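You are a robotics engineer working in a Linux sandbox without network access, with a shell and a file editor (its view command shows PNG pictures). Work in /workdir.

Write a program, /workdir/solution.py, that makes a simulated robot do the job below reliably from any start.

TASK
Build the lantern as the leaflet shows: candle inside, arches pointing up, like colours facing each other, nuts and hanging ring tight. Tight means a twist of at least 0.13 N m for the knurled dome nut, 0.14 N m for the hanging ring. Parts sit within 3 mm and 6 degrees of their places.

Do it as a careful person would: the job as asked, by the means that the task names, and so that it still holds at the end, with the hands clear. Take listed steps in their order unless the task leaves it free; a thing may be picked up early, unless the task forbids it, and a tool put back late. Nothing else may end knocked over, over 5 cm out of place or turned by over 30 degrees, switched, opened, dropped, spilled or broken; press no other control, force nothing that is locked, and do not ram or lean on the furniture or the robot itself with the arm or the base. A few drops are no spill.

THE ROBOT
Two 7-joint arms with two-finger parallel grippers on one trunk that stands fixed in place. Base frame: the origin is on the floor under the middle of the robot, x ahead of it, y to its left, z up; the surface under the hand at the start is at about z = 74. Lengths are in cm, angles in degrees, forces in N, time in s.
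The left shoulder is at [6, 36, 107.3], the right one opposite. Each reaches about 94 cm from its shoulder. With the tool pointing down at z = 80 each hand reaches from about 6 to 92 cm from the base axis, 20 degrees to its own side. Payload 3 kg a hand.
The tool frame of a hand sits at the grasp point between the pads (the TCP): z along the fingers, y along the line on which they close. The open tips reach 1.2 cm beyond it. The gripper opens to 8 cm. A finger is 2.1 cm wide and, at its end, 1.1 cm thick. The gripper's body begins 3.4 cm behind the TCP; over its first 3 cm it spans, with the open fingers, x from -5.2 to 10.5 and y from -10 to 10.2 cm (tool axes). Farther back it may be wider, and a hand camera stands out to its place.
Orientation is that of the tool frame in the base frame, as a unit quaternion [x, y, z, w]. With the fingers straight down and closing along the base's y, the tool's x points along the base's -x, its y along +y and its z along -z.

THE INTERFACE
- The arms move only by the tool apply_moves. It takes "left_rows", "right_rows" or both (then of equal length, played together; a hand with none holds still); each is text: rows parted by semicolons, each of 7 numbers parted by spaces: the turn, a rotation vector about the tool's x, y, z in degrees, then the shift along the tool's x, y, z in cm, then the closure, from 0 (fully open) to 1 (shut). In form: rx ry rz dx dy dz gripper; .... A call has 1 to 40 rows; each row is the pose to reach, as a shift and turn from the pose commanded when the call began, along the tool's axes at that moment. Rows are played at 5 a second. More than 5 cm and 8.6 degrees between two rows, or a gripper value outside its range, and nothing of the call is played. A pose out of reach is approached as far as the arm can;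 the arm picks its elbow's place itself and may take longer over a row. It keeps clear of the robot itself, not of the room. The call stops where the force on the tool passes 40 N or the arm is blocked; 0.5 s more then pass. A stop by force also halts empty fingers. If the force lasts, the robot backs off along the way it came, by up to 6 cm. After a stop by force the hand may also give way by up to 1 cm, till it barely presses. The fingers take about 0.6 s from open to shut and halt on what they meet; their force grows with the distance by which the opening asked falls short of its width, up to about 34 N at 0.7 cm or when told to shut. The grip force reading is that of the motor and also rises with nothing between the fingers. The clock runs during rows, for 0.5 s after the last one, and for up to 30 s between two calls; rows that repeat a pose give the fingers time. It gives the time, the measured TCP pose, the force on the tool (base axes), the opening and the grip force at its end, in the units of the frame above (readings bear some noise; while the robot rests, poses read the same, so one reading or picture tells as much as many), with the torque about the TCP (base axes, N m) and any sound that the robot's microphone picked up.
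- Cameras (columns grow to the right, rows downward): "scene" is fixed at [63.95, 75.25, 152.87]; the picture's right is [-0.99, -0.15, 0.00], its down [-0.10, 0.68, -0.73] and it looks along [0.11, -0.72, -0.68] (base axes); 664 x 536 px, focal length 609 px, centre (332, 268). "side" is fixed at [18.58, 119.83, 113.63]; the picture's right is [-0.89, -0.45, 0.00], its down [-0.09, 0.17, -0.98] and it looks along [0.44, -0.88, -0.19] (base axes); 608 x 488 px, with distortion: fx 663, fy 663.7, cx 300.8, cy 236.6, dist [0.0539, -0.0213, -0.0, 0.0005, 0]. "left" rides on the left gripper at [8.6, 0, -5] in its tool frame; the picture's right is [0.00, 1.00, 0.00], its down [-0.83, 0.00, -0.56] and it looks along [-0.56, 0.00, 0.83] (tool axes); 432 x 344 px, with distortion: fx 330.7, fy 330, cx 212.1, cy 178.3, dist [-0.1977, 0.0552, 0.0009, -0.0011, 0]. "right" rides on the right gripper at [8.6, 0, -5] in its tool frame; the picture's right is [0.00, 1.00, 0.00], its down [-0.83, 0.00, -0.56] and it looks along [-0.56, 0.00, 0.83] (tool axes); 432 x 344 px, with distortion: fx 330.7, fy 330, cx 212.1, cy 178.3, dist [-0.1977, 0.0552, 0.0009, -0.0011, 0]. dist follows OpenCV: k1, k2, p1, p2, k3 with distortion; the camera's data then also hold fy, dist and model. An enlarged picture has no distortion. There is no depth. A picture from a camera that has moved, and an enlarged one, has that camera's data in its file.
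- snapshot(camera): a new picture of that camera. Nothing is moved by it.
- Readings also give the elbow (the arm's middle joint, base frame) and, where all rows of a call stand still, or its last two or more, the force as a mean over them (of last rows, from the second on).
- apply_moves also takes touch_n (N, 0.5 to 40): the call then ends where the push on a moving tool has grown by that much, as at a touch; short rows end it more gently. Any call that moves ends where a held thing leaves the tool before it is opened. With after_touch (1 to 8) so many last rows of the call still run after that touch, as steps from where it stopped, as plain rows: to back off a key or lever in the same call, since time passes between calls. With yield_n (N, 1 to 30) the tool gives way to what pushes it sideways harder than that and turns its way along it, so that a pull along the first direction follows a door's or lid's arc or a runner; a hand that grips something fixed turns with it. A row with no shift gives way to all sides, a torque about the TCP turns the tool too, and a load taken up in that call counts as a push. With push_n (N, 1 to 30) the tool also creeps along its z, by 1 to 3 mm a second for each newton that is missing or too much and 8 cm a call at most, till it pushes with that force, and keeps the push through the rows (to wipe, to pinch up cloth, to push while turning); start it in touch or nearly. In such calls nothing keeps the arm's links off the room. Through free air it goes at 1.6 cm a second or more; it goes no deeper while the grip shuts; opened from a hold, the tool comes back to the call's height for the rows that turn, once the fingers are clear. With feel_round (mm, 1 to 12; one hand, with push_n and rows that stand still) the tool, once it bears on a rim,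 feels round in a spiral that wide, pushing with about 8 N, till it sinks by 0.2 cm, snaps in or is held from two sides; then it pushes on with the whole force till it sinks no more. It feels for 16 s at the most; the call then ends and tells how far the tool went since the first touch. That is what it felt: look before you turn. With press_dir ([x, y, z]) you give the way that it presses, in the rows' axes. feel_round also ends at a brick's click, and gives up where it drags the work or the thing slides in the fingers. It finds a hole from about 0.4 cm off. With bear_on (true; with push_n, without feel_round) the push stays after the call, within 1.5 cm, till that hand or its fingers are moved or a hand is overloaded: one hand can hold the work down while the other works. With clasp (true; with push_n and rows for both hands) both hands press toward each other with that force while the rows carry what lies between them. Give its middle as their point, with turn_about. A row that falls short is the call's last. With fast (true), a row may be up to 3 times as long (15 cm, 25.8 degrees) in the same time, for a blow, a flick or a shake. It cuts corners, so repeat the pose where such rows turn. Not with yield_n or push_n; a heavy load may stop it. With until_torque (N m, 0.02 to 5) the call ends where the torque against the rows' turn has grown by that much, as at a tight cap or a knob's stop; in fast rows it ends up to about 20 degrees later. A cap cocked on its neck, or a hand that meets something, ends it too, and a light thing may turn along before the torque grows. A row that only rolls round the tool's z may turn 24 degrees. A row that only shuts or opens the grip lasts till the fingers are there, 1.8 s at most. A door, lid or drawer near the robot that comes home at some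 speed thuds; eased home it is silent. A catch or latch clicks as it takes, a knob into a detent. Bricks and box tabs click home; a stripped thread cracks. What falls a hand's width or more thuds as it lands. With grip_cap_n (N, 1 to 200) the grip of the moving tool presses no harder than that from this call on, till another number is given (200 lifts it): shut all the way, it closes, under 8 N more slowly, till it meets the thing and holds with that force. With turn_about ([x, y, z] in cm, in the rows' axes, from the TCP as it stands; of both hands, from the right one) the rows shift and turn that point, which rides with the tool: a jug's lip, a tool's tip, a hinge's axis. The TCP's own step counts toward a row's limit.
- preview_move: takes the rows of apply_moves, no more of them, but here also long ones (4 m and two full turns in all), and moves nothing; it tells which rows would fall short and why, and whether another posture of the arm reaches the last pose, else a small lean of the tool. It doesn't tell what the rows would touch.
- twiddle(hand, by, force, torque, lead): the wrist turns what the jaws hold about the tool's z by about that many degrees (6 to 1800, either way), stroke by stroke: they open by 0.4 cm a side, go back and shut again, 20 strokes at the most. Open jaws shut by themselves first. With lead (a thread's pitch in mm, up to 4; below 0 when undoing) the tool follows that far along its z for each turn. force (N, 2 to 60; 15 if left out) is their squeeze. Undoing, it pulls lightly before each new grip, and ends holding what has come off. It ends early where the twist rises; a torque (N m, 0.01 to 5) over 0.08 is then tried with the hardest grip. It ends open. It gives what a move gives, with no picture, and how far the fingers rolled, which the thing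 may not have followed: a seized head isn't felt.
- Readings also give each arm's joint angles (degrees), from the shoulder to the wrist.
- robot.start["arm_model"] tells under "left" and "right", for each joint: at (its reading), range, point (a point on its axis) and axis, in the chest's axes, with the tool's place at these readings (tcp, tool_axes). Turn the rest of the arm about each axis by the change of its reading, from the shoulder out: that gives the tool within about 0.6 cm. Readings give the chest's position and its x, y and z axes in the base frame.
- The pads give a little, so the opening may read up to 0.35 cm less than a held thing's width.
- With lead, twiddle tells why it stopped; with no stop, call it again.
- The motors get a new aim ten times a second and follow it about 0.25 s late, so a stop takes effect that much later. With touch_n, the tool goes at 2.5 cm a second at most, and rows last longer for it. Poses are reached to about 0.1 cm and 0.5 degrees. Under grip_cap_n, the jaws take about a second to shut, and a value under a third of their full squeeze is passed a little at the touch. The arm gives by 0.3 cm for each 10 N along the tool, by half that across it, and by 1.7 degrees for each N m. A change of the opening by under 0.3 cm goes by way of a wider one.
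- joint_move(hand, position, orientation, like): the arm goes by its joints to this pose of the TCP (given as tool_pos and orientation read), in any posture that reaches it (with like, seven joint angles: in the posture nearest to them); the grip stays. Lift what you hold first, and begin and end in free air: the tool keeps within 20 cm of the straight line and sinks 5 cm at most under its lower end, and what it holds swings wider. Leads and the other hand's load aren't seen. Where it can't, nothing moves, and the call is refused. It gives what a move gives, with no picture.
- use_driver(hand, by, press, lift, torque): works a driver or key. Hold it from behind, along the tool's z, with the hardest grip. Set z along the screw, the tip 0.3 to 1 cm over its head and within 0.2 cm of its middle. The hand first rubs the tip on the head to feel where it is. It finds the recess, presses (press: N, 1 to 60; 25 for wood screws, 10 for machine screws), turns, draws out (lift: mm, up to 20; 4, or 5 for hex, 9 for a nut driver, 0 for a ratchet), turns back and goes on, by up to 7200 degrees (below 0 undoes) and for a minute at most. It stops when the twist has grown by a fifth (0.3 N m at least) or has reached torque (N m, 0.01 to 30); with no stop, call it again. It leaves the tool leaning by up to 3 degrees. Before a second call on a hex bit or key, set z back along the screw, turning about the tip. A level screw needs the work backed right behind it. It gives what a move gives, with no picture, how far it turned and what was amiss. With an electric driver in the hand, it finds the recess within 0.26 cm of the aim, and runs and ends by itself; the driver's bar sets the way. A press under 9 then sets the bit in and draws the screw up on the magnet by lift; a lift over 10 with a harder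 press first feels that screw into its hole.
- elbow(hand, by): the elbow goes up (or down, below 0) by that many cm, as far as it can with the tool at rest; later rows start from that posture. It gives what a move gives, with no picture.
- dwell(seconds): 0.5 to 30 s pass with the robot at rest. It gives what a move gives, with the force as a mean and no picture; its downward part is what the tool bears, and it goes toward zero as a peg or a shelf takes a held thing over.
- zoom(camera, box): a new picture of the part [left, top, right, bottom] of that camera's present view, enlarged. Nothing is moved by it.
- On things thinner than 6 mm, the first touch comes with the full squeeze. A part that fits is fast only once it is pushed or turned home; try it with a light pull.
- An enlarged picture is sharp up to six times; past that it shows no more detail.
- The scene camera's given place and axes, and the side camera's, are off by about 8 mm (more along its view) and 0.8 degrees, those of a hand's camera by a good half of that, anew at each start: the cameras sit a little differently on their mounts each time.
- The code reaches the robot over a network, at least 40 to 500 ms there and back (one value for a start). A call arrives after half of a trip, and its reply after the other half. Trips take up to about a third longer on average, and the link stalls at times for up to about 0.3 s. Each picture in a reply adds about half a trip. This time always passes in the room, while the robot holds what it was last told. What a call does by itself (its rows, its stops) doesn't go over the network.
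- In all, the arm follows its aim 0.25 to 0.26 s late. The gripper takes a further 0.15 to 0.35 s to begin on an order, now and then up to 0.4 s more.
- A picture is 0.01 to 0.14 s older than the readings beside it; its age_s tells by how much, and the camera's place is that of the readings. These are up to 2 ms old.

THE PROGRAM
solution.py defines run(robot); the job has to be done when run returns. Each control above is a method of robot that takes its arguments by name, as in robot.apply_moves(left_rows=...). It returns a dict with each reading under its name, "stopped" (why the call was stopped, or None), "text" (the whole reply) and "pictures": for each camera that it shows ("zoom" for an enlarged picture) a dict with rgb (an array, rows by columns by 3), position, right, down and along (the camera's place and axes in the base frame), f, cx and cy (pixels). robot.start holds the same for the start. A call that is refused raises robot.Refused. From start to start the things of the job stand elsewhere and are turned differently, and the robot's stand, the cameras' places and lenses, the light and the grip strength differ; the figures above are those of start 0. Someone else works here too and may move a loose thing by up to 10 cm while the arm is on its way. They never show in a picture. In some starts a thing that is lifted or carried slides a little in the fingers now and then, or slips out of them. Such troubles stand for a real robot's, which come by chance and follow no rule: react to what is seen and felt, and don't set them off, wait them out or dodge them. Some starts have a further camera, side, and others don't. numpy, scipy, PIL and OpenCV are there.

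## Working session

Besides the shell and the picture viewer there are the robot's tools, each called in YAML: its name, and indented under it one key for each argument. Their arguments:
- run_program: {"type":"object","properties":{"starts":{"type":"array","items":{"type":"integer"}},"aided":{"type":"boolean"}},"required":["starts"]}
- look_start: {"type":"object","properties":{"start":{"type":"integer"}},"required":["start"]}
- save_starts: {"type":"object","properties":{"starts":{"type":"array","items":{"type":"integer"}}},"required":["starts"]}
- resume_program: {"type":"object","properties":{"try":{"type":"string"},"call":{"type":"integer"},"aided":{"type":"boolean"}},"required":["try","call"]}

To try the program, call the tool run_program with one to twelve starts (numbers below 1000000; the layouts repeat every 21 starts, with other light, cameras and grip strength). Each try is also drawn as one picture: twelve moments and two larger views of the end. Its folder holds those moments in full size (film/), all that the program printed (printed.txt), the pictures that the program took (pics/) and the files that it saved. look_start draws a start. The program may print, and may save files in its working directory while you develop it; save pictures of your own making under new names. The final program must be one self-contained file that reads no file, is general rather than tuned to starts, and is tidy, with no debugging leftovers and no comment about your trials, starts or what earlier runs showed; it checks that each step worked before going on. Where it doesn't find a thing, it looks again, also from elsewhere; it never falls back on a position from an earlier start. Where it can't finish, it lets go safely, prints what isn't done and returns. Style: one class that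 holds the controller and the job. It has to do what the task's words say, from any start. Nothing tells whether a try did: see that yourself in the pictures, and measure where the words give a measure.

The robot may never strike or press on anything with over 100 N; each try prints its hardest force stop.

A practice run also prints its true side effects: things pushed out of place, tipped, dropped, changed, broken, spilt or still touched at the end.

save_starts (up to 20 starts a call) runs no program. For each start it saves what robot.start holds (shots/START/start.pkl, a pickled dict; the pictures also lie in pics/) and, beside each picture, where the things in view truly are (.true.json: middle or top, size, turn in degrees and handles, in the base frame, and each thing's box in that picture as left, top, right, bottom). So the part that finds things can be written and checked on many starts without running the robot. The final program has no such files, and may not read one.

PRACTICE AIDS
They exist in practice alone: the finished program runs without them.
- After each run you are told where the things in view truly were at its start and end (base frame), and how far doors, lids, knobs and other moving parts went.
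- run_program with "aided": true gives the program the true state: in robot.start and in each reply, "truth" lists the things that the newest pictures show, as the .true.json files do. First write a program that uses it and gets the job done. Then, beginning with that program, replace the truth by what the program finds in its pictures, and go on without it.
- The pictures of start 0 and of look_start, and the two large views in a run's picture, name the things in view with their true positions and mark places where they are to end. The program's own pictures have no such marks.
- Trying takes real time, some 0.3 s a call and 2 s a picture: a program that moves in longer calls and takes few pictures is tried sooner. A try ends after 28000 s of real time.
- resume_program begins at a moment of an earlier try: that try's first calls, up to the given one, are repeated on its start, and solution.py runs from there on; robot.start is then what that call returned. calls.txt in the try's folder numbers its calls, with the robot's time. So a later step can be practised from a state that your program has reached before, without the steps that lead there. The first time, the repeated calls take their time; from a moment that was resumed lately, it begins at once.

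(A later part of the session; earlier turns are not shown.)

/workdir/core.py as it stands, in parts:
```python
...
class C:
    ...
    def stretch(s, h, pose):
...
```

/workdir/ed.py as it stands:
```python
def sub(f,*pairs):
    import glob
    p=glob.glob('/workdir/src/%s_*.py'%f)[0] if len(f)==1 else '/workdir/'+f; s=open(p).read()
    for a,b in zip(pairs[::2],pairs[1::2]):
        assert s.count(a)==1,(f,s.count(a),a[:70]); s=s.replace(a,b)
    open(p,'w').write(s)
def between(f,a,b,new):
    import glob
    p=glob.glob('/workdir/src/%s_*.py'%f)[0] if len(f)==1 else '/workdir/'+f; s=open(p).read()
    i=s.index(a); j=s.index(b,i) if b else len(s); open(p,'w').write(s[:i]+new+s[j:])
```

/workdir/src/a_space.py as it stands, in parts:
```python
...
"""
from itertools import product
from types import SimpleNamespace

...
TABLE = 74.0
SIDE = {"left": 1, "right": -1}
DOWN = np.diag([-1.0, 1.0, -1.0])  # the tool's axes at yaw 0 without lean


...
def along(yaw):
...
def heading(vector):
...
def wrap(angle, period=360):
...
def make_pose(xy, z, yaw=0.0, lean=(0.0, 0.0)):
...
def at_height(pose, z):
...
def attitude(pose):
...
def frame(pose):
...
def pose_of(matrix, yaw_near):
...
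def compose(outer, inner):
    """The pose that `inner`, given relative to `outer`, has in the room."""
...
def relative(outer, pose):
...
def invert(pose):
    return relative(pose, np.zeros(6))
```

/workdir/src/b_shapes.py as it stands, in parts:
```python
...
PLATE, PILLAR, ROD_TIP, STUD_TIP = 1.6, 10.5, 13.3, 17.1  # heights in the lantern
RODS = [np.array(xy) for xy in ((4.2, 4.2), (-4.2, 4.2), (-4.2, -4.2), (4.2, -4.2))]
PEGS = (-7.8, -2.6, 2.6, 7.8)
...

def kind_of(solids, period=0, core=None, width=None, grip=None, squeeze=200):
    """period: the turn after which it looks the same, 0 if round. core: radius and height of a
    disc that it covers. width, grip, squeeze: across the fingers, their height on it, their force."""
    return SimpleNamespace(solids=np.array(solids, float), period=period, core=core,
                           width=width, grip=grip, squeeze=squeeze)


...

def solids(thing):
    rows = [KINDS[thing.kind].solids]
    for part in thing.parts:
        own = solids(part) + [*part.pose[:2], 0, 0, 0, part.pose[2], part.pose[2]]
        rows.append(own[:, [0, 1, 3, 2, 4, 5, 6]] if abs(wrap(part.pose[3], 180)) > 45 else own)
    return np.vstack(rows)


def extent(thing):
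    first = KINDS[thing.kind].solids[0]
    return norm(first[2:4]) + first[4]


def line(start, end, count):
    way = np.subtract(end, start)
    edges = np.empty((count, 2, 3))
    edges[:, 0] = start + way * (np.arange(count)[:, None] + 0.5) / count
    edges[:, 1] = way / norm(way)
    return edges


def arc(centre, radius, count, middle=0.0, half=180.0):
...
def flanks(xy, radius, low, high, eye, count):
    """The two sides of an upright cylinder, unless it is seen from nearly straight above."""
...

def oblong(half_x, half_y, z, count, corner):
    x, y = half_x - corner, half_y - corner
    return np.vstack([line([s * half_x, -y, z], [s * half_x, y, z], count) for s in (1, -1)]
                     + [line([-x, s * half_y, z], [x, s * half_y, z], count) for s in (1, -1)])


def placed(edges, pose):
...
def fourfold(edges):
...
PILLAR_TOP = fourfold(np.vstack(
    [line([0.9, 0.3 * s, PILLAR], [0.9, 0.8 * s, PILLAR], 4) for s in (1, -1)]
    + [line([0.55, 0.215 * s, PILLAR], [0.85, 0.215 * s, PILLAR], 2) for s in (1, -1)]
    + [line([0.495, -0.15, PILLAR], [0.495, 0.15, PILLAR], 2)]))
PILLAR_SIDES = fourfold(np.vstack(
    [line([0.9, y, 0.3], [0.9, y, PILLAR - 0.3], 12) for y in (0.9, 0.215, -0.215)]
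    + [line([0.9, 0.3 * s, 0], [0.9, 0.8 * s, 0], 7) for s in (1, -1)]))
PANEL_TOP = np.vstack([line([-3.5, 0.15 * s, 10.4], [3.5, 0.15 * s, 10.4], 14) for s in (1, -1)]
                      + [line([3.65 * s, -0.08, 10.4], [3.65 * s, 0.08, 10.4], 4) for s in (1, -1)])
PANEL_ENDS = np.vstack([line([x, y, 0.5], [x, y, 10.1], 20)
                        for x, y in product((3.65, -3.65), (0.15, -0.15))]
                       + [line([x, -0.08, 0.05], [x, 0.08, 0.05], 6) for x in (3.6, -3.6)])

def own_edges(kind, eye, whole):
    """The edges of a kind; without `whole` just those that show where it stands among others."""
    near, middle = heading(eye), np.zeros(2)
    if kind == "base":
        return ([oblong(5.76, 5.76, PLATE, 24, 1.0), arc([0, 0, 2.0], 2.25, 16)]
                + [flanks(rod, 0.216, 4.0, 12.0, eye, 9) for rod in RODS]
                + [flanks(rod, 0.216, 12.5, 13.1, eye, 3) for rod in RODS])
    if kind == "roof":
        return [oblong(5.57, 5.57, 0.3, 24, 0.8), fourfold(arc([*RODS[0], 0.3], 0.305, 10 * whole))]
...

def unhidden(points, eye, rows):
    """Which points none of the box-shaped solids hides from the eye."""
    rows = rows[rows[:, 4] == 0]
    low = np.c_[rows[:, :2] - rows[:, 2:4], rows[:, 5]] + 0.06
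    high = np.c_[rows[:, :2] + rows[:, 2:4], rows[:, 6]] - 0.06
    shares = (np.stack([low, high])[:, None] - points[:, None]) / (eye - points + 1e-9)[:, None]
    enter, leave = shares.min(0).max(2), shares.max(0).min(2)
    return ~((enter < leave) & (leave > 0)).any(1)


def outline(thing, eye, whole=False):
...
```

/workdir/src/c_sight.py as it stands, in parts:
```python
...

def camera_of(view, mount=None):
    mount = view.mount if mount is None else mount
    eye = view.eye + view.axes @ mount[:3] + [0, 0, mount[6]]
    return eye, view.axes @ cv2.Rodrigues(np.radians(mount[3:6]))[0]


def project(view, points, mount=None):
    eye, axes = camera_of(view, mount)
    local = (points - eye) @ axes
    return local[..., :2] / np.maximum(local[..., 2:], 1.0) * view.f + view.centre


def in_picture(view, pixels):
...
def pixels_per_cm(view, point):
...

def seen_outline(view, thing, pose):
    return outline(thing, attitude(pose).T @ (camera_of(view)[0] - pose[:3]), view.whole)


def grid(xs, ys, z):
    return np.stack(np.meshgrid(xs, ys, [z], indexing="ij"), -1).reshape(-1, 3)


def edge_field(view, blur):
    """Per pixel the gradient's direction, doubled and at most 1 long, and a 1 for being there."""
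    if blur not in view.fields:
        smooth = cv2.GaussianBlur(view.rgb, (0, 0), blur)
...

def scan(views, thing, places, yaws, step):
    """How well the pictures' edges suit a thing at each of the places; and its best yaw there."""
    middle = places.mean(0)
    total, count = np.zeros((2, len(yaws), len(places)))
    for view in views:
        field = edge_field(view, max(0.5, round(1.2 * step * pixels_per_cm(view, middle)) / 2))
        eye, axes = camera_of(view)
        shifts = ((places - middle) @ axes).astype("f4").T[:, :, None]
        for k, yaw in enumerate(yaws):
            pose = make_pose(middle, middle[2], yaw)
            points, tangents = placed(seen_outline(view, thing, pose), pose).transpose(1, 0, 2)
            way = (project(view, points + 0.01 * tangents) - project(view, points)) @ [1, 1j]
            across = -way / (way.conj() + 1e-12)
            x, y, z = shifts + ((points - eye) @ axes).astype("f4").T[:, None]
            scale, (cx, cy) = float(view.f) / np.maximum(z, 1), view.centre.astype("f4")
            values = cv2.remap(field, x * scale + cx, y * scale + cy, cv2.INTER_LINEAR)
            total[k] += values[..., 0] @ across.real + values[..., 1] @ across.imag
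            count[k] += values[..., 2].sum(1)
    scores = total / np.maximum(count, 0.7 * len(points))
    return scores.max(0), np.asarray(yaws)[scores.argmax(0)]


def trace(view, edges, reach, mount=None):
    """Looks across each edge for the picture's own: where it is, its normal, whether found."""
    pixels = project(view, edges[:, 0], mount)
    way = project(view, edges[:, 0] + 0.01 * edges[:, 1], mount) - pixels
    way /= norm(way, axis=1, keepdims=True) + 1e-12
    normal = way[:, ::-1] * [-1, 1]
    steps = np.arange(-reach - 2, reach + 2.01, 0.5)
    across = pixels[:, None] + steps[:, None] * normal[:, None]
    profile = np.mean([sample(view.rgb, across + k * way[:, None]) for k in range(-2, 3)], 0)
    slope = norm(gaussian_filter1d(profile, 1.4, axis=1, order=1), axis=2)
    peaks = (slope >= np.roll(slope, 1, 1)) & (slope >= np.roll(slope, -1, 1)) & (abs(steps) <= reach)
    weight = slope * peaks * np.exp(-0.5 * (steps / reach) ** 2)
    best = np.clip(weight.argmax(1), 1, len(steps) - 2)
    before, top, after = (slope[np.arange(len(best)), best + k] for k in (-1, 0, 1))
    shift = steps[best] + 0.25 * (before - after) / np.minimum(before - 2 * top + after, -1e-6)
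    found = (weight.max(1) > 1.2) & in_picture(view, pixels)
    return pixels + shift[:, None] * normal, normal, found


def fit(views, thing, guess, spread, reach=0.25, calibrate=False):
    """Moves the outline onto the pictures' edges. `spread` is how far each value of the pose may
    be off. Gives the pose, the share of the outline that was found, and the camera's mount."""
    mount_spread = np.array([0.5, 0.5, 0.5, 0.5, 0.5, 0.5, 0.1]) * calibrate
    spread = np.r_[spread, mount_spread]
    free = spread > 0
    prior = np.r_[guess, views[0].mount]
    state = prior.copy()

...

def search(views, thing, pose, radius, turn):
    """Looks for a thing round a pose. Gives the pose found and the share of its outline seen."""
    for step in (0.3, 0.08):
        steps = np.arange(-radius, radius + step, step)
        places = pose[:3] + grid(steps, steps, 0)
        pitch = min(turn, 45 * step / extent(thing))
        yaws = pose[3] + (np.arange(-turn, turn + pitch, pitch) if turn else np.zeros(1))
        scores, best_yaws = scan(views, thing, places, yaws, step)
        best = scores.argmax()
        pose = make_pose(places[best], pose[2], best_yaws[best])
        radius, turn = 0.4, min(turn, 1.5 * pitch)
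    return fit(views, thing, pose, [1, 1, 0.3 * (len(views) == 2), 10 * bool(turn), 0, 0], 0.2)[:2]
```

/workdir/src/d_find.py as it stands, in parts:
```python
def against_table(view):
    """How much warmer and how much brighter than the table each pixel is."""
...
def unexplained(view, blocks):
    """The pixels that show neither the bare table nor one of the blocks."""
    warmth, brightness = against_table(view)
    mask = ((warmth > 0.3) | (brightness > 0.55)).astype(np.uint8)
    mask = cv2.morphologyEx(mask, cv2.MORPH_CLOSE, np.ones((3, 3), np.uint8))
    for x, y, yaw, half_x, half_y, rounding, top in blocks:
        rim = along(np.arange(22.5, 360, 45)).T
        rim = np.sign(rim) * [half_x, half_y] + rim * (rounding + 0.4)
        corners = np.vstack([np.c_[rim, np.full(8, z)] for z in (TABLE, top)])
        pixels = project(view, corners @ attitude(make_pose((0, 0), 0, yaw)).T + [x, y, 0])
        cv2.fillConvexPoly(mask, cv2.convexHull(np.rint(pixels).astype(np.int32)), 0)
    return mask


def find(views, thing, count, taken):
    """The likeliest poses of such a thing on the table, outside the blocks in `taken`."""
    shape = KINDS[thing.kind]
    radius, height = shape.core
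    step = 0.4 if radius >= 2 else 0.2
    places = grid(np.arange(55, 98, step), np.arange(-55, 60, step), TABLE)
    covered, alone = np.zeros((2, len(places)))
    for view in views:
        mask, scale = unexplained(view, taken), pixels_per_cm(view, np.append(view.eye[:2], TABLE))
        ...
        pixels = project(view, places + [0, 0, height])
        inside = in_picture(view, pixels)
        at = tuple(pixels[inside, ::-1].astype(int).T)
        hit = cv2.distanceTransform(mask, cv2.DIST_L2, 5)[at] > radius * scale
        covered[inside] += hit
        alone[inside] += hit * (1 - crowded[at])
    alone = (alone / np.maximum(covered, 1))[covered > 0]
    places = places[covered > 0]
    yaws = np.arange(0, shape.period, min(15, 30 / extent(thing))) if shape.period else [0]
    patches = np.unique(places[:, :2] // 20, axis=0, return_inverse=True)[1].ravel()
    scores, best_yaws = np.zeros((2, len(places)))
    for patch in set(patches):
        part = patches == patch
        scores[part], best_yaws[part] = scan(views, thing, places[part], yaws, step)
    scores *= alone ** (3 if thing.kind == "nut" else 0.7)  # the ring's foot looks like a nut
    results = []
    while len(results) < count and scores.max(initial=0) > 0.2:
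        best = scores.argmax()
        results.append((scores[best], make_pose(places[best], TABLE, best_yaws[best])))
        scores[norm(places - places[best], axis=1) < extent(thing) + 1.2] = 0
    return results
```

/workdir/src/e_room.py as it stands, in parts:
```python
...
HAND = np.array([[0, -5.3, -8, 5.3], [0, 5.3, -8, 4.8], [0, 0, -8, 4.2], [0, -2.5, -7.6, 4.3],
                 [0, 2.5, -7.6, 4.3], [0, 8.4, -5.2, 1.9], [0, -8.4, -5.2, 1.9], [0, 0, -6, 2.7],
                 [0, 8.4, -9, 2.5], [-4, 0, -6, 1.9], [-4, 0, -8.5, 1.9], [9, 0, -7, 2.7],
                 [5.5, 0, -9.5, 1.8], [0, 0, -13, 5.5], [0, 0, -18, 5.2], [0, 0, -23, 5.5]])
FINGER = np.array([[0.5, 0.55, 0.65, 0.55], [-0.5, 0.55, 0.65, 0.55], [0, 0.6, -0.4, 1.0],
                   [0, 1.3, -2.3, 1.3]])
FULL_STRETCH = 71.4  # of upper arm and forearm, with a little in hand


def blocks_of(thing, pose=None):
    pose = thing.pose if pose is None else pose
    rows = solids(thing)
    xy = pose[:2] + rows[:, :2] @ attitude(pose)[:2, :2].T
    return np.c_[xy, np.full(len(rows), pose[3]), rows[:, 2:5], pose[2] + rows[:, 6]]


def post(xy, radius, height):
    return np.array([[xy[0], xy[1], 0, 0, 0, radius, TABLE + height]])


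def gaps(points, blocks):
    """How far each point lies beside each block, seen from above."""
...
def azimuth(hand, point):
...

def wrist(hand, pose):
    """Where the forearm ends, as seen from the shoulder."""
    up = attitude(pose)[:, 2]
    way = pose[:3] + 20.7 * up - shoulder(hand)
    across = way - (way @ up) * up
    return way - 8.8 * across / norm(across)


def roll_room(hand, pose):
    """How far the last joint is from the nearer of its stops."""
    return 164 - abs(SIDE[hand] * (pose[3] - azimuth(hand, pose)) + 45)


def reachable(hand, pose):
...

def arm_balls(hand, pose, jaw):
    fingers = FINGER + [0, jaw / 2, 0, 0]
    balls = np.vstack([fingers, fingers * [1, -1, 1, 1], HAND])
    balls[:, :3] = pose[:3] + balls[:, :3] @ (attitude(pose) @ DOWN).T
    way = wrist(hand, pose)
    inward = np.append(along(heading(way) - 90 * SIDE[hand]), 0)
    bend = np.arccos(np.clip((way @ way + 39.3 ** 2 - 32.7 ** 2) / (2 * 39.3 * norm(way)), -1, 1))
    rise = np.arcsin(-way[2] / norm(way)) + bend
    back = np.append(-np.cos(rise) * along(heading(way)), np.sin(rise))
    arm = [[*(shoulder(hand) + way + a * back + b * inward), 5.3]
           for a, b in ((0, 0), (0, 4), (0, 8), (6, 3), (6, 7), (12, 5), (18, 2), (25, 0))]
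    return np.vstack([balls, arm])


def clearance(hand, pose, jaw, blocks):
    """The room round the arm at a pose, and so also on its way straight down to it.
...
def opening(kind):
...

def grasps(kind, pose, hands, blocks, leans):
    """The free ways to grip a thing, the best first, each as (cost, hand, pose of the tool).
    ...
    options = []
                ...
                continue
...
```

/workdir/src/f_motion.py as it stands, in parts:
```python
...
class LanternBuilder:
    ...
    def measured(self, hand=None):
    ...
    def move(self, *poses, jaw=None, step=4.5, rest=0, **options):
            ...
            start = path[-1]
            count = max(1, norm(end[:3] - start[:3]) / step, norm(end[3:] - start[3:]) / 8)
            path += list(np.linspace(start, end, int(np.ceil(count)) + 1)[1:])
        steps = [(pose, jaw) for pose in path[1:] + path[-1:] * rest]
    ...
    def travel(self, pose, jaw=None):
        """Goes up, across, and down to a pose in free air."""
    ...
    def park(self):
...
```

View /workdir/v/m.png

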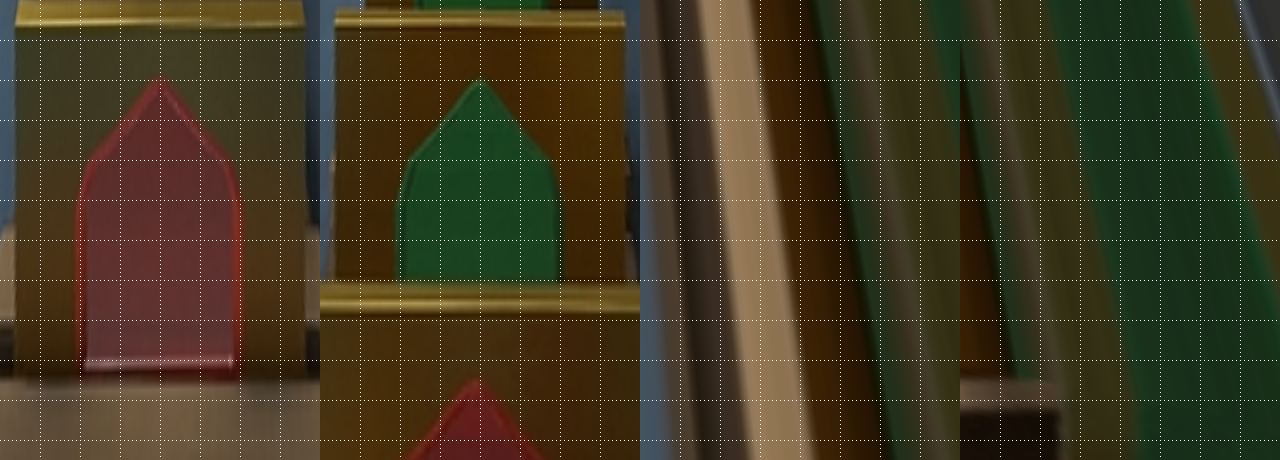

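```bash
cd /workdir; cp -r src src_v1; cp dev_tail.py dev_tail_v1.py; python3 - <<'E'
from ed import *
sub('a','from itertools import product\n','from functools import lru_cache\nfrom itertools import islice, product\n',
'SIDE = {"left": 1, "right": -1}\n','SIDE = {"left": 1, "right": -1}\nOTHER = {"left": "right", "right": "left"}\n',
'''    return relative(pose, np.zeros(6))
''','''    return relative(pose, np.zeros(6))


def to_room(points, pose):
    return pose[:3] + points @ attitude(pose).T


def to_own(points, pose):
    return (points - pose[:3]) @ attitude(pose)


def backed(pose, distance):
    """The pose moved up along its own axis."""
    return np.r_[to_room(np.array([0, 0, distance]), pose), pose[3:]]


def fallen(pose):
    return norm(pose[4:]) > 12
''')
between('b','def kind_of(','def solids(','''def kind_of(solids, period=0, core=None, width=None, grip=None, squeeze=200, rests=(0,)):
    """period: the turn after which it looks the same, 0 if round. core: radius and height of a
    disc that it covers. width, grip, squeeze: across the fingers, their height on it, their force.
    rests: the leans at which it can rest on the table."""
    return SimpleNamespace(solids=np.array(solids, float), period=period, core=core,
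                           width=width, grip=grip, squeeze=squeeze, rests=rests)


KINDS = {
    "base": kind_of([[0, 0, 5.76, 5.76, 0, 0, PLATE]]
                    + [[*rod, 0, 0, 0.22, 0, ROD_TIP] for rod in RODS], 90, (4.0, PLATE)),
    "roof": kind_of([[0, 0, 5.57, 5.57, 0, 0, 0.3], [0, 0, 0, 0, 2.9, 0, 2.6],
                     [0, 0, 0, 0, 1.2, 0, 5.0]], 90, (4.0, 0.3), 2.4, 3.9),
    "pillar board": kind_of([[0, 0, 11.0, 3.05, 0, 0, 1.4]]
                            + [[x, 0, 0, 0, 0.25, 0, 11.0] for x in PEGS], 180, (2.0, 1.4)),
    "panel rack": kind_of([[0, 0, 4.35, 9.55, 0, 0, 0.8], [0, 0, 4.35, 8.3, 0, 0, 3.0]],
                          180, (3.0, 0.8)),
    "cup": kind_of([[0, 0, 0, 0, 2.1, 0, 2.05]], 0, (1.2, 2.0), 4.2, 2.65, 14, (0, 83, 180)),
    "candle": kind_of([[0, 0, 0, 0, 1.35, 0, 5.0]], 0, (0.8, 5.0), 2.7, 5.0, 16, (0, 90)),
    "ring": kind_of([[0, 0, 0.7, 0, 1.08, 0, 4.6]], 180, (0.2, 1.2), 0.56, 3.5, 200, (0, 104)),
    "nut": kind_of([[0, 0, 0, 0, 0.9, 0, 2.0]], 0, (0.3, 1.2), 1.8, 1.45, 200, (0, 88)),
    "pillar": kind_of([[0, 0, 0.9, 0.9, 0, 0, PILLAR]], 90, None, 1.8, 9.8, 200, (0, 90)),
    "panel": kind_of([[0, 0, 3.65, 0.15, 0, 0, 10.4]], 180, None, 0.3, 9.7, 200, (90,)),
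    "rod": kind_of([[0, 0, 0, 0, 0.22, 0, ROD_TIP]], 0, None, 0.43, 11.3),
}


def thing_of(kind, pose=np.zeros(6), parts=(), red=None):
    return SimpleNamespace(kind=kind, pose=pose, parts=list(parts), red=red, homes=[])


''')
sub('b','''    return norm(first[2:4]) + first[4]
''','''    return norm(first[2:4]) + first[4]


def height_of(thing):
    return solids(thing)[:, 6].max()


def middle_of(thing, pose):
    return backed(pose, height_of(thing) / 2)[:3]
''',
'''def oblong(''','''def rim(radius, z, eye, count, facing):
    """The end of a cylinder: all of it if it faces the eye, else its near side."""
    return arc([0, 0, z], radius, *((count,) if facing else (count // 2, heading(eye), 60)))


def dome(centre, radius, eye, count):
    """The outline of the upper part of a ball."""
    way = (eye - centre) / norm(eye - centre)
    side = np.append(along(heading(way) - 90), 0)
    c, s = along(np.linspace(20, 160, count))[:, :, None]
    up = np.cross(side, way)
    return np.stack([centre + radius * (c * side + s * up), c * up - s * side], 1)


def oblong(''')
between('b','def own_edges(','def unhidden(','''ARCH = [(0, 9.05), (1.7, 7.0), (2.0, 6.0), (2.0, 1.5), (0, 1.5)]
PANEL_FACE = np.vstack([line([s * x0, 0.16, z0], [s * x1, 0.16, z1], count) for s in (1, -1)
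                        for (x0, z0), (x1, z1), count in zip(ARCH, ARCH[1:], (10, 2, 6, 6))]
                       + [line([-3.5, 0.15, 0], [3.5, 0.15, 0], 14)])


def own_edges(kind, eye, whole):
    """The edges of a kind; without `whole` just those that show where it stands among others."""
    middle, below = np.zeros(2), eye[2] < 0
    if kind == "base":
        return ([oblong(5.76, 5.76, PLATE, 24, 1.0), arc([0, 0, 2.0], 2.25, 16)]
                + [flanks(rod, 0.216, 4.0, 12.0, eye, 9) for rod in RODS]
                + [flanks(rod, 0.216, 12.5, 13.1, eye, 3) for rod in RODS])
    if kind == "roof":
        return [oblong(5.57, 5.57, 0.3, 24, 0.8), fourfold(arc([*RODS[0], 0.3], 0.305, 10 * whole))]
    if kind == "pillar board":
        return [oblong(11.0, 3.05, 1.4, 45, 0.2)]
    if kind == "panel rack":
        return [oblong(4.35, 9.55, 0.8, 24, 0.2)]
    if kind == "cup":
        return [rim(2.085, 2.06, eye, 48, eye[2] > 2), rim(1.82, 0.05, eye, 40 * whole, below)]
    if kind == "candle":
        return [rim(1.34, 4.98, eye, 32, eye[2] > 5), rim(1.34, 0.03, eye, 32 * whole, below),
                flanks(middle, 1.34, 0.4 if whole else 2.4, 4.7, eye, 12 if whole else 8)]
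    if kind == "pillar":
        return [PILLAR_TOP, PILLAR_SIDES][:1 + whole]
    if kind == "panel":
        face_on = whole and abs(eye[1]) > 0.3 * norm(eye - [0, 0, 5])
        return [PANEL_TOP, PANEL_ENDS, PANEL_FACE * [1, np.sign(eye[1]), 1]][:1 + whole + face_on]
    if kind == "nut":
        return [dome(np.array([0, 0, 1.02]), 0.87, eye, 16), rim(0.87, 1.08, eye, 24, False),
                flanks(middle, 0.87, 0.15, 1.0, eye, 6), rim(0.8, 0.03, eye, 24 * whole, below)]
    c, s = along(np.linspace(-40, 220, 22))  # the ring: both outlines of its hoop, and its foot
    points, tangents = np.c_[1.49 * c, 0 * c, 2.81 + 1.49 * s], np.c_[-s, 0 * c, c]
    normals = np.cross(tangents, points - eye)
    normals *= 0.28 / norm(normals, axis=1, keepdims=True)
    return [np.stack([points + side * normals, tangents], 1) for side in (1, -1)] + [
        rim(1.08, 0.05, eye, 28, below)]


@lru_cache
def hull(kind):
    """Points all over the surface of a kind."""
    eyes = [np.append(99 * along(yaw), 2) for yaw in range(0, 360, 45)]
    points = np.vstack([edges for eye in eyes for edges in own_edges(kind, eye, True)])[:, 0]
    return points[np.unique(np.rint(points / 0.4), axis=0, return_index=True)[1]]


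def postures(thing, propped=False):
    """The ways in which a thing may rest: its poses from the spot under its middle."""
    shape, poses = KINDS[thing.kind], []
    for lean in range(0, 91 if thing.kind == "pillar" else 181, 10) if propped else shape.rests:
        if lean % 180:
            turns = np.linspace(0, 360, int(5 + 36 * along(lean)[1]), endpoint=False)
            rolls = range(0, shape.period if propped else 1, 12 if thing.kind == "panel" else 45)
        else:
            turns, rolls = np.arange(0, shape.period or 1, min(15, 40 / extent(thing))), [0]
        for turn, roll in product(turns, rolls):
            pose = make_pose((0, 0), 0, turn + 90 + roll, lean * along(turn))
            if lean:
                pose[:3] = -np.append(middle_of(thing, pose)[:2], to_room(hull(thing.kind), pose)[:, 2].min())
            poses.append(pose)
    return np.array(poses)


''')
between('c','def camera_of(','def project(','''def camera_of(view, mount=None):
    mount = view.mount if mount is None else mount
    eye = view.eye + view.axes @ mount[:3] + view.up * mount[6]
    return eye, view.axes @ cv2.Rodrigues(np.radians(mount[3:6]))[0]


''')
between('c','def seen_outline(','def grid(','''def seen_outline(view, thing, pose):
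    """The edges of a thing at a pose that neither it nor the view's other things hide."""
    eye = camera_of(view)[0]
    edges = outline(thing, to_own(eye, pose), view.whole)
    for other in view.others:
        points = to_own(to_room(edges[:, 0], pose), other.pose)
        edges = edges[unhidden(points, to_own(eye, other.pose), solids(other))]
    return edges


''')
between('c','def scan(','def trace(','''def scan(views, thing, places, poses, step, stride=1):
    """How well the pictures' edges suit a thing in each of the poses from each of the places."""
    middle = places.mean(0)
    total, count = np.zeros((2, len(poses), len(places)), "f4")
    for view in views:
        field = edge_field(view, max(0.5, round(1.2 * step * pixels_per_cm(view, middle)) / 2))
        eye, axes = camera_of(view)
        shifts = ((places - middle) @ axes).astype("f4").T[:, :, None]
        for k, pose in enumerate(poses + np.r_[middle, 0, 0, 0]):
            edges = outline(thing, to_own(eye, pose), view.whole)[::stride]
            points, tangents = placed(edges, pose).transpose(1, 0, 2)
            way = np.diff(project(view, np.stack([points, points + 0.01 * tangents])), axis=0)[0] @ [1, 1j]
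            across = -way / (way.conj() + 1e-12)
            x, y, z = shifts + ((points - eye) @ axes).astype("f4").T[:, None]
            scale, (cx, cy) = float(view.f) / np.maximum(z, 1), view.centre.astype("f4")
            values = cv2.remap(field, x * scale + cx, y * scale + cy, cv2.INTER_LINEAR)
            total[k] += values[..., 0] @ across.real + values[..., 1] @ across.imag
            count[k] += values[..., 2].sum(1)
    return total / np.maximum(count, 0.7 * len(points) * max(1, len(views) - 1))


def upright(yaws):
    return np.array([make_pose((0, 0), 0, yaw) for yaw in yaws])


''')
between('c','def fit(','def search(','''def fit(views, thing, guess, spread, reach=0.25, landmarks=()):
    """Moves the outline onto the pictures' edges. `spread` is how far each value of the pose may
    be off. With landmarks, pairs of a view and known edges, the camera's mount is fitted too.
    Gives the pose, the share of the outline that was found, and the mount."""
    spread = np.r_[spread, np.array([0.3, 0.3, 1.0, 0.4, 0.4, 0.4, 0.15]) * bool(landmarks)]
    free = spread > 0
    prior = np.r_[guess, views[0].mount]
    state = prior.copy()
    pose, mount = state[:6], state[6:] if landmarks else None

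    def misfit(values):
        state[free] = prior[free] + values * spread[free]
        return np.concatenate([
            ((project(view, to_room(edges[:, 0], place), mount) - pixels) * normal).sum(1)[found]
            for (view, edges, place), (pixels, normal, found) in zip(outlines, traces)])

    def softened(values):
        errors = misfit(values) / softness
        return np.r_[softness * np.sign(errors) * np.sqrt(np.log1p(errors ** 2)), 2 * values]

    values = np.zeros(free.sum())
    for share in (1.0, 0.7, 0.45, 0.3, 0.2, 0.1):
        outlines = [(view, seen_outline(view, thing, pose), pose) for view in views]
        outlines = [entry for entry in outlines if len(entry[1])]
        if not outlines:
            return pose, 0.0, mount
        outlines += [(view, edges, np.zeros(6)) for view, edges in landmarks]
        scale = max(pixels_per_cm(view, middle_of(thing, pose)) for view in views)
        pixels = max(2.0, round(share * reach * scale), round(8 * share) * bool(landmarks))
        traces = [trace(view, placed(edges, place), pixels, mount) for view, edges, place in outlines]
        softness = max(pixels / 6, 0.35)
        values = least_squares(softened, values, ftol=1e-4, max_nfev=20).x
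        errors = misfit(values)
    shown = sum(in_picture(view, project(view, to_room(edges[:, 0], place))).sum()
                for view, edges, place in outlines)
    least = 0.4 * sum(len(outline(thing, to_own(view.eye, pose), view.whole)) for view in views)
    return pose, (abs(errors) < max(1.0, 0.03 * scale)).sum() / max(shown, least), mount


''')
sub('c','''        scores, best_yaws = scan(views, thing, places, yaws, step)
        best = scores.argmax()
        pose = make_pose(places[best], pose[2], best_yaws[best])
''','''        scores = scan(views, thing, places, upright(yaws), step)
        yaw, place = np.unravel_index(scores.argmax(), scores.shape)
        pose = make_pose(places[place], pose[2], yaws[yaw])
''','''10 * bool(turn), 0, 0], 0.2)[:2]

''','''10 * bool(turn), 0, 0], 0.2)[:2]


def refine(views, thing, guess, reach):
    """As `fit`, for a thing that may have fallen over."""
    lean, period = 10 * fallen(guess), KINDS[thing.kind].period
    return fit(views, thing, guess, [1, 1, 0.3, 10 * bool(period), lean, lean], reach)[:2]


def likely_poses(views, thing, places, poses, step, count):
    """Poses, unlike each other, in which a thing at one of the places would suit the pictures."""
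    patches = np.unique(places // 12, axis=0, return_inverse=True)[1].ravel()
    options, ends, chosen = [], [], []
    for patch in set(patches):
        part = places[patches == patch]
        scores = scan(views, thing, part, poses, step, 1 + 3 * (len(poses) > 200))
        options += zip(scores.max(1), poses + np.c_[part[scores.argmax(1)], 0 * poses[:, 3:]])
    marks = np.array([[0, 0, 0], [0, 0, height_of(thing)], [extent(thing), 0, 0]])
    for _, pose in sorted(options, key=lambda option: -option[0]):
        own = to_room(marks[:2 + bool(KINDS[thing.kind].period)], pose)
        if all(norm(own - other) > 5 * step for other in ends):
            ends.append(own)
            chosen.append(pose)
        if len(chosen) == count:
            break
    return chosen

''')
sub('d','''    scores, best_yaws = np.zeros((2, len(places)))
''','''    scores, best_yaws = np.zeros((2, len(places)))
''','''        scores[part], best_yaws[part] = scan(views, thing, places[part], yaws, step)
''','''        table = scan(views, thing, places[part], upright(yaws), step)
        scores[part], best_yaws[part] = table.max(0), yaws[table.argmax(0)]
''','''    yaws = np.arange(0, shape.period, min(15, 30 / extent(thing))) if shape.period else [0]
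''','''    yaws = np.arange(0, shape.period or 1, min(15, 30 / extent(thing)))
''','''        rim = along(np.arange(22.5, 360, 45)).T
        rim = np.sign(rim) * [half_x, half_y] + rim * (rounding + 0.4)
        corners = np.vstack([np.c_[rim, np.full(8, z)] for z in (TABLE, top)])
        pixels = project(view, corners @ attitude(make_pose((0, 0), 0, yaw)).T + [x, y, 0])
''','''        ways = along(np.arange(22.5, 360, 45)).T
        border = np.sign(ways) * [half_x, half_y] + ways * (rounding + 0.4)
        corners = np.vstack([np.c_[border, np.full(8, z)] for z in (TABLE, top)])
        pixels = project(view, to_room(corners, make_pose((x, y), 0, yaw)))
''','''def find(''','''def occupied(views, places, heights):
    """Over which places something other than the table shows in all views, at one of the heights."""
    points = places + np.array([[[0, 0, height]] for height in heights])
    covered, shown = np.ones(points.shape[:2], bool), 0
    for view in views:
        warmth, brightness = against_table(view)
        mask = cv2.dilate(((warmth > 0.2) | (brightness > 0.5)).astype(np.uint8), np.ones((7, 7)))
        pixels = project(view, points)
        inside = in_picture(view, pixels)
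        covered[inside] &= mask[tuple(pixels[inside, ::-1].astype(int).T)] > 0
        shown = shown + inside
    return (covered & (shown > 1)).any(0)


def find(''')
E
grep -n "max(count" src_v1/c_sight.py src/c_sight.py
```

```text
(no output)
```

```bash
cd /workdir; python3 - <<'E'
from ed import *
between('e','def blocks_of(','def post(','''def blocks_of(thing, pose=None):
    pose = thing.pose if pose is None else pose
    if fallen(pose):
        points = to_room(hull(thing.kind), pose)
        return np.c_[points[:, :2], np.tile([0, 0, 0, 0.2], (len(points), 1)), points[:, 2]]
    rows = solids(thing)
    xy = pose[:2] + rows[:, :2] @ attitude(pose)[:2, :2].T
    return np.c_[xy, np.full(len(rows), pose[3]), rows[:, 2:5], pose[2] + rows[:, 6]]


''')
sub('e','''def wrist(''','''def easy_yaw(hand, point):
    """The yaw at which the last joint is midway between its stops."""
    return azimuth(hand, point) - 45 * SIDE[hand]


def wrist(''','''    return 164 - abs(SIDE[hand] * (pose[3] - azimuth(hand, pose)) + 45)
''','''    return 164 - abs(pose[3] - easy_yaw(hand, pose))
''','''def arm_balls(hand, pose, jaw):
    fingers = FINGER + [0, jaw / 2, 0, 0]
    balls = np.vstack([fingers, fingers * [1, -1, 1, 1], HAND])
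    balls[:, :3] = pose[:3] + balls[:, :3] @ (attitude(pose) @ DOWN).T
    way = wrist(hand, pose)
''','''def usable(hand, pose):
    """Whether the hand reaches a pose, and the carrying height above it."""
    return reachable(hand, pose) and reachable(hand, at_height(pose, TABLE + 25))


def tool_for(hand, pose, offset):
    """Where the tool must be for a thing held at `offset` to be at a pose."""
    matrix = frame(pose) @ inv(frame(offset))
    return pose_of(matrix, easy_yaw(hand, matrix[:3, 3]))


def lowest_tip(pose, jaw):
    tips = np.array([[x, y, -1.2] for x in (-1.05, 1.05) for y in (-jaw / 2 - 1.1, jaw / 2 + 1.1)])
    return to_room(tips, pose)[:, 2].min()


def hand_balls(pose, jaw):
    fingers = FINGER + [0, jaw / 2, 0, 0]
    balls = np.vstack([fingers, fingers * [1, -1, 1, 1], HAND])
    balls[:, :3] = to_room(balls[:, :3] @ DOWN, pose)
    return balls


def room_between(balls, points, radii=0):
    return (norm(balls[:, None, :3] - points, axis=2) - balls[:, 3:] - radii).min()


def arm_balls(hand, pose, jaw):
    way = wrist(hand, pose)
''','''    return np.vstack([balls, arm])''','''    return np.vstack([hand_balls(pose, jaw), arm])''')
between('e','def grasps(',None,'''def grasp_of(hand, tool, pose, jaw, room, cost):
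    """A way to grip a thing at a pose. The cost grows with lean, lack of room, and stretch."""
    cost += (norm(tool[4:]) / 6 - min(room, 2.5) - roll_room(hand, tool) / 200
             + max(0, norm(wrist(hand, tool)) - 68) / 2)
    return SimpleNamespace(hand=hand, tool=tool, offset=relative(tool, pose), jaw=jaw, cost=cost)


def grasps(kind, pose, hands, blocks, leans):
    """The free ways to grip a standing thing, the best first.
    An upright hand takes the ring flat; a leaning one takes it as it can."""
    blocks = blocks[gaps(pose[None], blocks)[0] < 40]
    options = []
    for hand, lean in product(hands, leans):
        pitch = {"pillar": 90, "panel": 180, "roof": 45, "ring": 10 if lean else 180}.get(kind, 15)
        middle, (c, s) = easy_yaw(hand, pose), along(lean)
        for turn, sign in product(range(0, 360, pitch), (1, -1) if lean else (1,)):
            yaw = middle + wrap(pose[3] + turn - middle)
            askew = abs(wrap(turn, 180)) * (kind == "ring")
            height = max(KINDS[kind].grip - 0.3 * (askew > 25), 0.22 + 1.2 * c + 1.05 * s)
            tool = make_pose(pose, pose[2] + height, yaw, sign * lean * along(yaw))
            room = clearance(hand, tool, opening(kind), blocks) if usable(hand, tool) else 0
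            if room > 0.8:
                options.append(grasp_of(hand, tool, pose, opening(kind), room, min(askew, 115 - askew) / 20))
    return sorted(options, key=lambda grasp: grasp.cost)


def pinches(kind, pose):
    """Where a fallen thing can be gripped, in its own axes: point, closing direction, width."""
    x, y, z = np.eye(3)
    if kind == "panel":
        return ([(height * z, x, 7.3) for height in (2.5, 4.5, 6.0)]
                + [(height * z, y, 0.3) for height in (0.7, 9.7)]
                + [(side * x + height * z, y, 0.3) for side in (-2.95, 2.95) for height in (2.5, 5)])
    if kind == "pillar":
        return [(height * z, way, 1.8) for height in (3.0, 5.25, 9.8) for way in (x, y)]
    height, width = {"nut": (1.25, 1.8), "candle": (1.4, 2.7), "cup": (1.0, 4.2), "ring": (0.45, 2.2)}[kind]
    up = attitude(pose)[2]
    ways = [np.append(along(heading(up) + turn), 0) for turn in range(0, 180, 30)]
    return ([(height * z, way, width) for way in ways if abs(way @ up) < 0.2]
            + [(0.95 * z, z, 1.9)] * (kind == "nut"))


def fallen_grasps(thing, hands, blocks):
    """The free ways to grip a thing that lies or leans, the best first."""
    blocks = blocks[gaps(thing.pose[None], blocks)[0] < 40]
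    body = to_room(hull(thing.kind), thing.pose)
    ends = [np.zeros(6)] + [make_pose((0, 0), PILLAR, 0, (180, 0))] * (thing.kind == "pillar")
    options = []
    for pose in [compose(thing.pose, end) for end in ends] if thing.kind != "roof" else []:
        for (point, way, width), sign, turn, hand in product(
                pinches(thing.kind, pose), (1, -1), range(0, 360, 15), hands):
            own, jaw = np.eye(4), min(8, width + 1.6)
            first = np.eye(3)[0 if way[2] else 2]
            back = along(turn) @ [first, np.cross(way, first)]
            own[:3] = np.c_[np.cross(sign * way, back), sign * way, back, point]
            if attitude(pose)[2] @ back < 0.6:
                continue
            tool = tool_for(hand, pose, pose_of(inv(own), 0))
            tool[2] += max(0, TABLE + 0.05 - lowest_tip(tool, jaw))
            aside, _, depth = abs(to_own(to_room(point, pose), tool))
            if (aside < 0.8 and depth < 1.1 and usable(hand, tool)
                    and room_between(hand_balls(tool, jaw)[2 * len(FINGER):], body) > 0.5):
                room = min(clearance(hand, backed(tool, out), jaw, blocks) for out in (0, APPROACH))
                if room > 0.4:
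                    options.append(grasp_of(hand, tool, pose, jaw, room, 2 * (width < 1)))
    return sorted(options, key=lambda grasp: grasp.cost)


def meeting(giver, kind, offset, jaw):
    """The poses of both hands at which the other one takes a held thing by its top, or None."""
    taker, options = OTHER[giver], []
    for lean, yaw, turn in product((90, 60, 30), (-180, -90, 0), range(0, 360, 15)):
        side = SIDE[giver]
        given = make_pose((58, 10 * side), TABLE + 30, yaw * side, (0, -lean * side))
        held = make_pose((0, 0), -KINDS[kind].grip, turn)
        taken = tool_for(taker, compose(given, offset), held)
        if turn % (KINDS[kind].period or 15) or not reachable(taker, taken):
            continue
        others = hand_balls(taken, opening(kind) + 1)
        room = room_between(hand_balls(given, jaw), others[:, :3], others[:, 3])
        aslant = max(0, -side * taken[5]) + abs(taken[4])
        if room > 0.2 and aslant < 35:
            cost = norm(taken[4:]) + lean / 2 + aslant - 20 * min(room, 2) - roll_room(taker, taken) / 10
            options.append((cost, given, held))
    return min(options, key=lambda option: option[0])[1:] if options else None

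''')
sub('e','FULL_STRETCH = 71.4  # of upper arm and forearm, with a little in hand\n','FULL_STRETCH = 71.4  # of upper arm and forearm, with a little in hand\nAPPROACH = 2.5  # the last stretch to a fallen thing goes along the fingers\n')
E
cat > t_reach.py <<'E'
def test(b):
    r=b.robot
    for hand in ('left','right'):
        b.hand=OTHER[hand]; b.park(); b.hand=hand; s=SIDE[hand]
        for yaw in (-180,-90,0,90):
          for lean in (30,60,90):
            start=b.aim[hand]; end=make_pose((58,10*s),104,yaw*s,(0,-lean*s))
            axes=attitude(start)@DOWN
            rows=[[*Rotation.from_matrix(axes.T@attitude(p)@DOWN).as_rotvec(degrees=True),*(axes.T@(p[:3]-start[:3])),0] for p in np.linspace(start,end,9)[1:]]
            o=r.preview_move(**{hand+'_rows':'; '.join(' '.join('%.3f'%v for v in row) for row in rows)})
            print(hand,yaw,lean,o['text'][:170].replace('\n',' | '))
        for yaw in (-90,0,-180):
            try: b.travel(make_pose((58,10*s),104,yaw*s,(0,-90*s)))
            except RuntimeError as e: print(e,b.now['text'][-200:])
            print(hand,yaw,b.measured(),b.now[hand+'_joint angles'],b.now[hand+'_elbow'])
            b.park()
    print(r.start['arm_model']['left'])
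E
python3 - <<'E'
from ed import *
sub('f','''            count = max(1, norm(end[:3] - start[:3]) / step, norm(end[3:] - start[3:]) / 8)
''','''            turn = norm(end[3:] - start[3:]) * (1 + max(norm(start[4:]), norm(end[4:])) / 200)
            count = max(1, norm(end[:3] - start[:3]) / step, turn / 8.3)
''')
E
python3 mk.py test=t_reach.py; python3 -c "import solution" 2>&1 | tail -3
```

```text
(no output)
```

run_program:
  starts: [0]

```text
start 0: the program ran to its end; ended at 95 s after 42 calls; force stops 0; side effects: none; picture: runs/023_start0/film.png
truly, at the start (base frame, cm): lantern base middle [70.5, 2.1, 80.6], turned -77.0 degrees; grooved pillar middle [78.7, -13.7, 80.6], turned -92.0 degrees; grooved pillar middle [78.5, -18.9, 80.6], turned -92.0 degrees; grooved pillar middle [78.3, -24.1, 80.6], turned -92.0 degrees; grooved pillar middle [78.2, -29.3, 80.6], turned -92.0 degrees; red glazed panel middle [82.4, 37.8, 80.0], turned -24.0 degrees; green glazed panel middle [78.6, 29.0, 80.0], turned -24.0 degrees; red glazed panel middle [80.5, 33.4, 80.0], turned -24.0 degrees; green glazed panel middle [76.7, 24.6, 80.0], turned -24.0 degrees; candle cup middle [63.9, 14.1, 75.0], turned -67.0 degrees; candle middle [81.4, 9.0, 76.5], turned -107.0 degrees; lantern roof middle [64.1, -33.3, 76.5], turned -90.0 degrees; knurled dome nut middle [61.0, -12.8, 75.0], turned -84.0 degrees; knurled dome nut middle [71.8, -24.6, 75.0], turned -87.0 degrees; knurled dome nut middle [65.4, -10.2, 75.0], turned -55.0 degrees; knurled dome nut middle [64.2, -21.6, 75.0], turned -118.0 degrees
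truly, at the end (base frame, cm): lantern base middle [70.5, 2.1, 80.6], turned -77.0 degrees; grooved pillar middle [78.7, -13.7, 80.6], turned -92.0 degrees; grooved pillar middle [78.5, -18.9, 80.6], turned -92.0 degrees; grooved pillar middle [78.3, -24.1, 80.6], turned -92.0 degrees; grooved pillar middle [78.2, -29.3, 80.6], turned -92.0 degrees; red glazed panel middle [82.4, 37.8, 80.0], turned -24.0 degrees; green glazed panel middle [78.6, 29.0, 80.0], turned -24.0 degrees; red glazed panel middle [80.5, 33.4, 80.0], turned -24.0 degrees; green glazed panel middle [76.7, 24.6, 80.0], turned -24.0 degrees; candle cup middle [63.9, 14.1, 75.0], turned -67.0 degrees; candle middle [81.4, 9.0, 76.5], turned -107.0 degrees; lantern roof middle [64.1, -33.3, 76.5], turned -90.0 degrees; knurled dome nut middle [61.0, -12.8, 75.0], turned -84.0 degrees; knurled dome nut middle [71.8, -24.6, 75.0], turned -87.0 degrees; knurled dome nut middle [65.4, -10.2, 75.0], turned -55.0 degrees; knurled dome nut middle [64.2, -21.6, 75.0], turned -118.0 degrees
left -180 30 every row is in reach
left -180 60 every row is in reach
left -180 90 every row is in reach
left -90 30 every row is in reach
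left -90 60 every row is in reach
left -90 90 every row is in reach
left 0 30 every row is in reach
left 0 60 every row is in reach
left 0 90 every row is in reach
left 90 30 every row is in reach
left 90 60 every row is in reach
left 90 90 every row is in reach
left -90 [ 57.99  10.03 103.99 -89.89   0.18 -89.89] [-2.7, 15.4, 9.7, 125.9, 93.6, 83.6, -141.4] [22.24, 35.44, 135.57]
left 0 [ 58.    10.03 103.91   0.16  -0.   -89.84] [-3.9, 15.6, 11.0, 125.8, 93.3, 83.5, -51.4] [22.54, 35.6, 135.1]
left -180 [  57.93   10.01  103.9  -179.68    0.    -90.16] [112.6, -87.1, -93.3, 132.7, 9.4, 25.1, -190.2] [26.04, 62.1, 108.57]
right -180 30 every row is in reach
right -180 60 every row is in reach
right -180 90 every row is in reach
right -90 30 every row is in reach
right -90 60 every row is in reach
right -90 90 every row is in reach
right 0 30 every row is in reach
right 0 60 every row is in reach
right 0 90 every row is in reach
right 90 30 every row is in reach
right 90 60 every row is in reach
right 90 90 every row is in reach
right -90 [ 58.04  -9.91 103.95  90.23  -0.36  89.77] [15.3, 15.6, -9.3, 125.7, 96.3, 87.9, -141.0] [22.07, -33.17, 135.73]
right 0 [ 58.07  -9.91 103.88  -0.16   0.    90.16] [10.7, 15.6, -4.3, 125.7, 96.0, 87.0, -51.3] [22.09, -33.69, 135.41]
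right -180 [ 57.96  -9.98 104.02 179.84   0.13  89.92] [112.7, -86.4, -93.1, 132.7, 10.4, 25.0, -190.9] [25.71, -61.6, 108.75]
{'at': [11.83, 5.12, 6.64, 117.65, -0.7, 57.26, 18.83], 'range': [[-164.0, 164.0], [-99.0, 99.0], [-164.0, 164.0], [6.0, 174.0], [-164.0, 164.0], [-33.0, 179.0], [-209.0, 119.0]], 'point': [[6.0, 36.0, 0.0], [6.0, 36.0, 0.0], [8.76, 35.42, 31.47], [16.55, 32.81, 30.74], [51.38, 21.05, 16.91], [51.38, 21.05, 16.91], [59.71, 18.2, 6.21]], 'axis': [[0.0, 0.0, -1.0], [0.2051, 0.9787, 0.0], [-0.0874, 0.0183, -0.996], [0.3164, 0.9486, -0.0103], [-0.7961, 0.2715, 0.5408], [0.3227, 0.9465, 0.0], [-0.0001, 0.0, 1.0]], 'slides': [False, False, False, False, False, False, False], 'tcp': [59.71, 18.2, -3.79], 'tool_axes': [[-1.0, -0.0001, -0.0001], [-0.0001, 1.0, 0.0], [0.0001, 0.0, -1.0]]}
```

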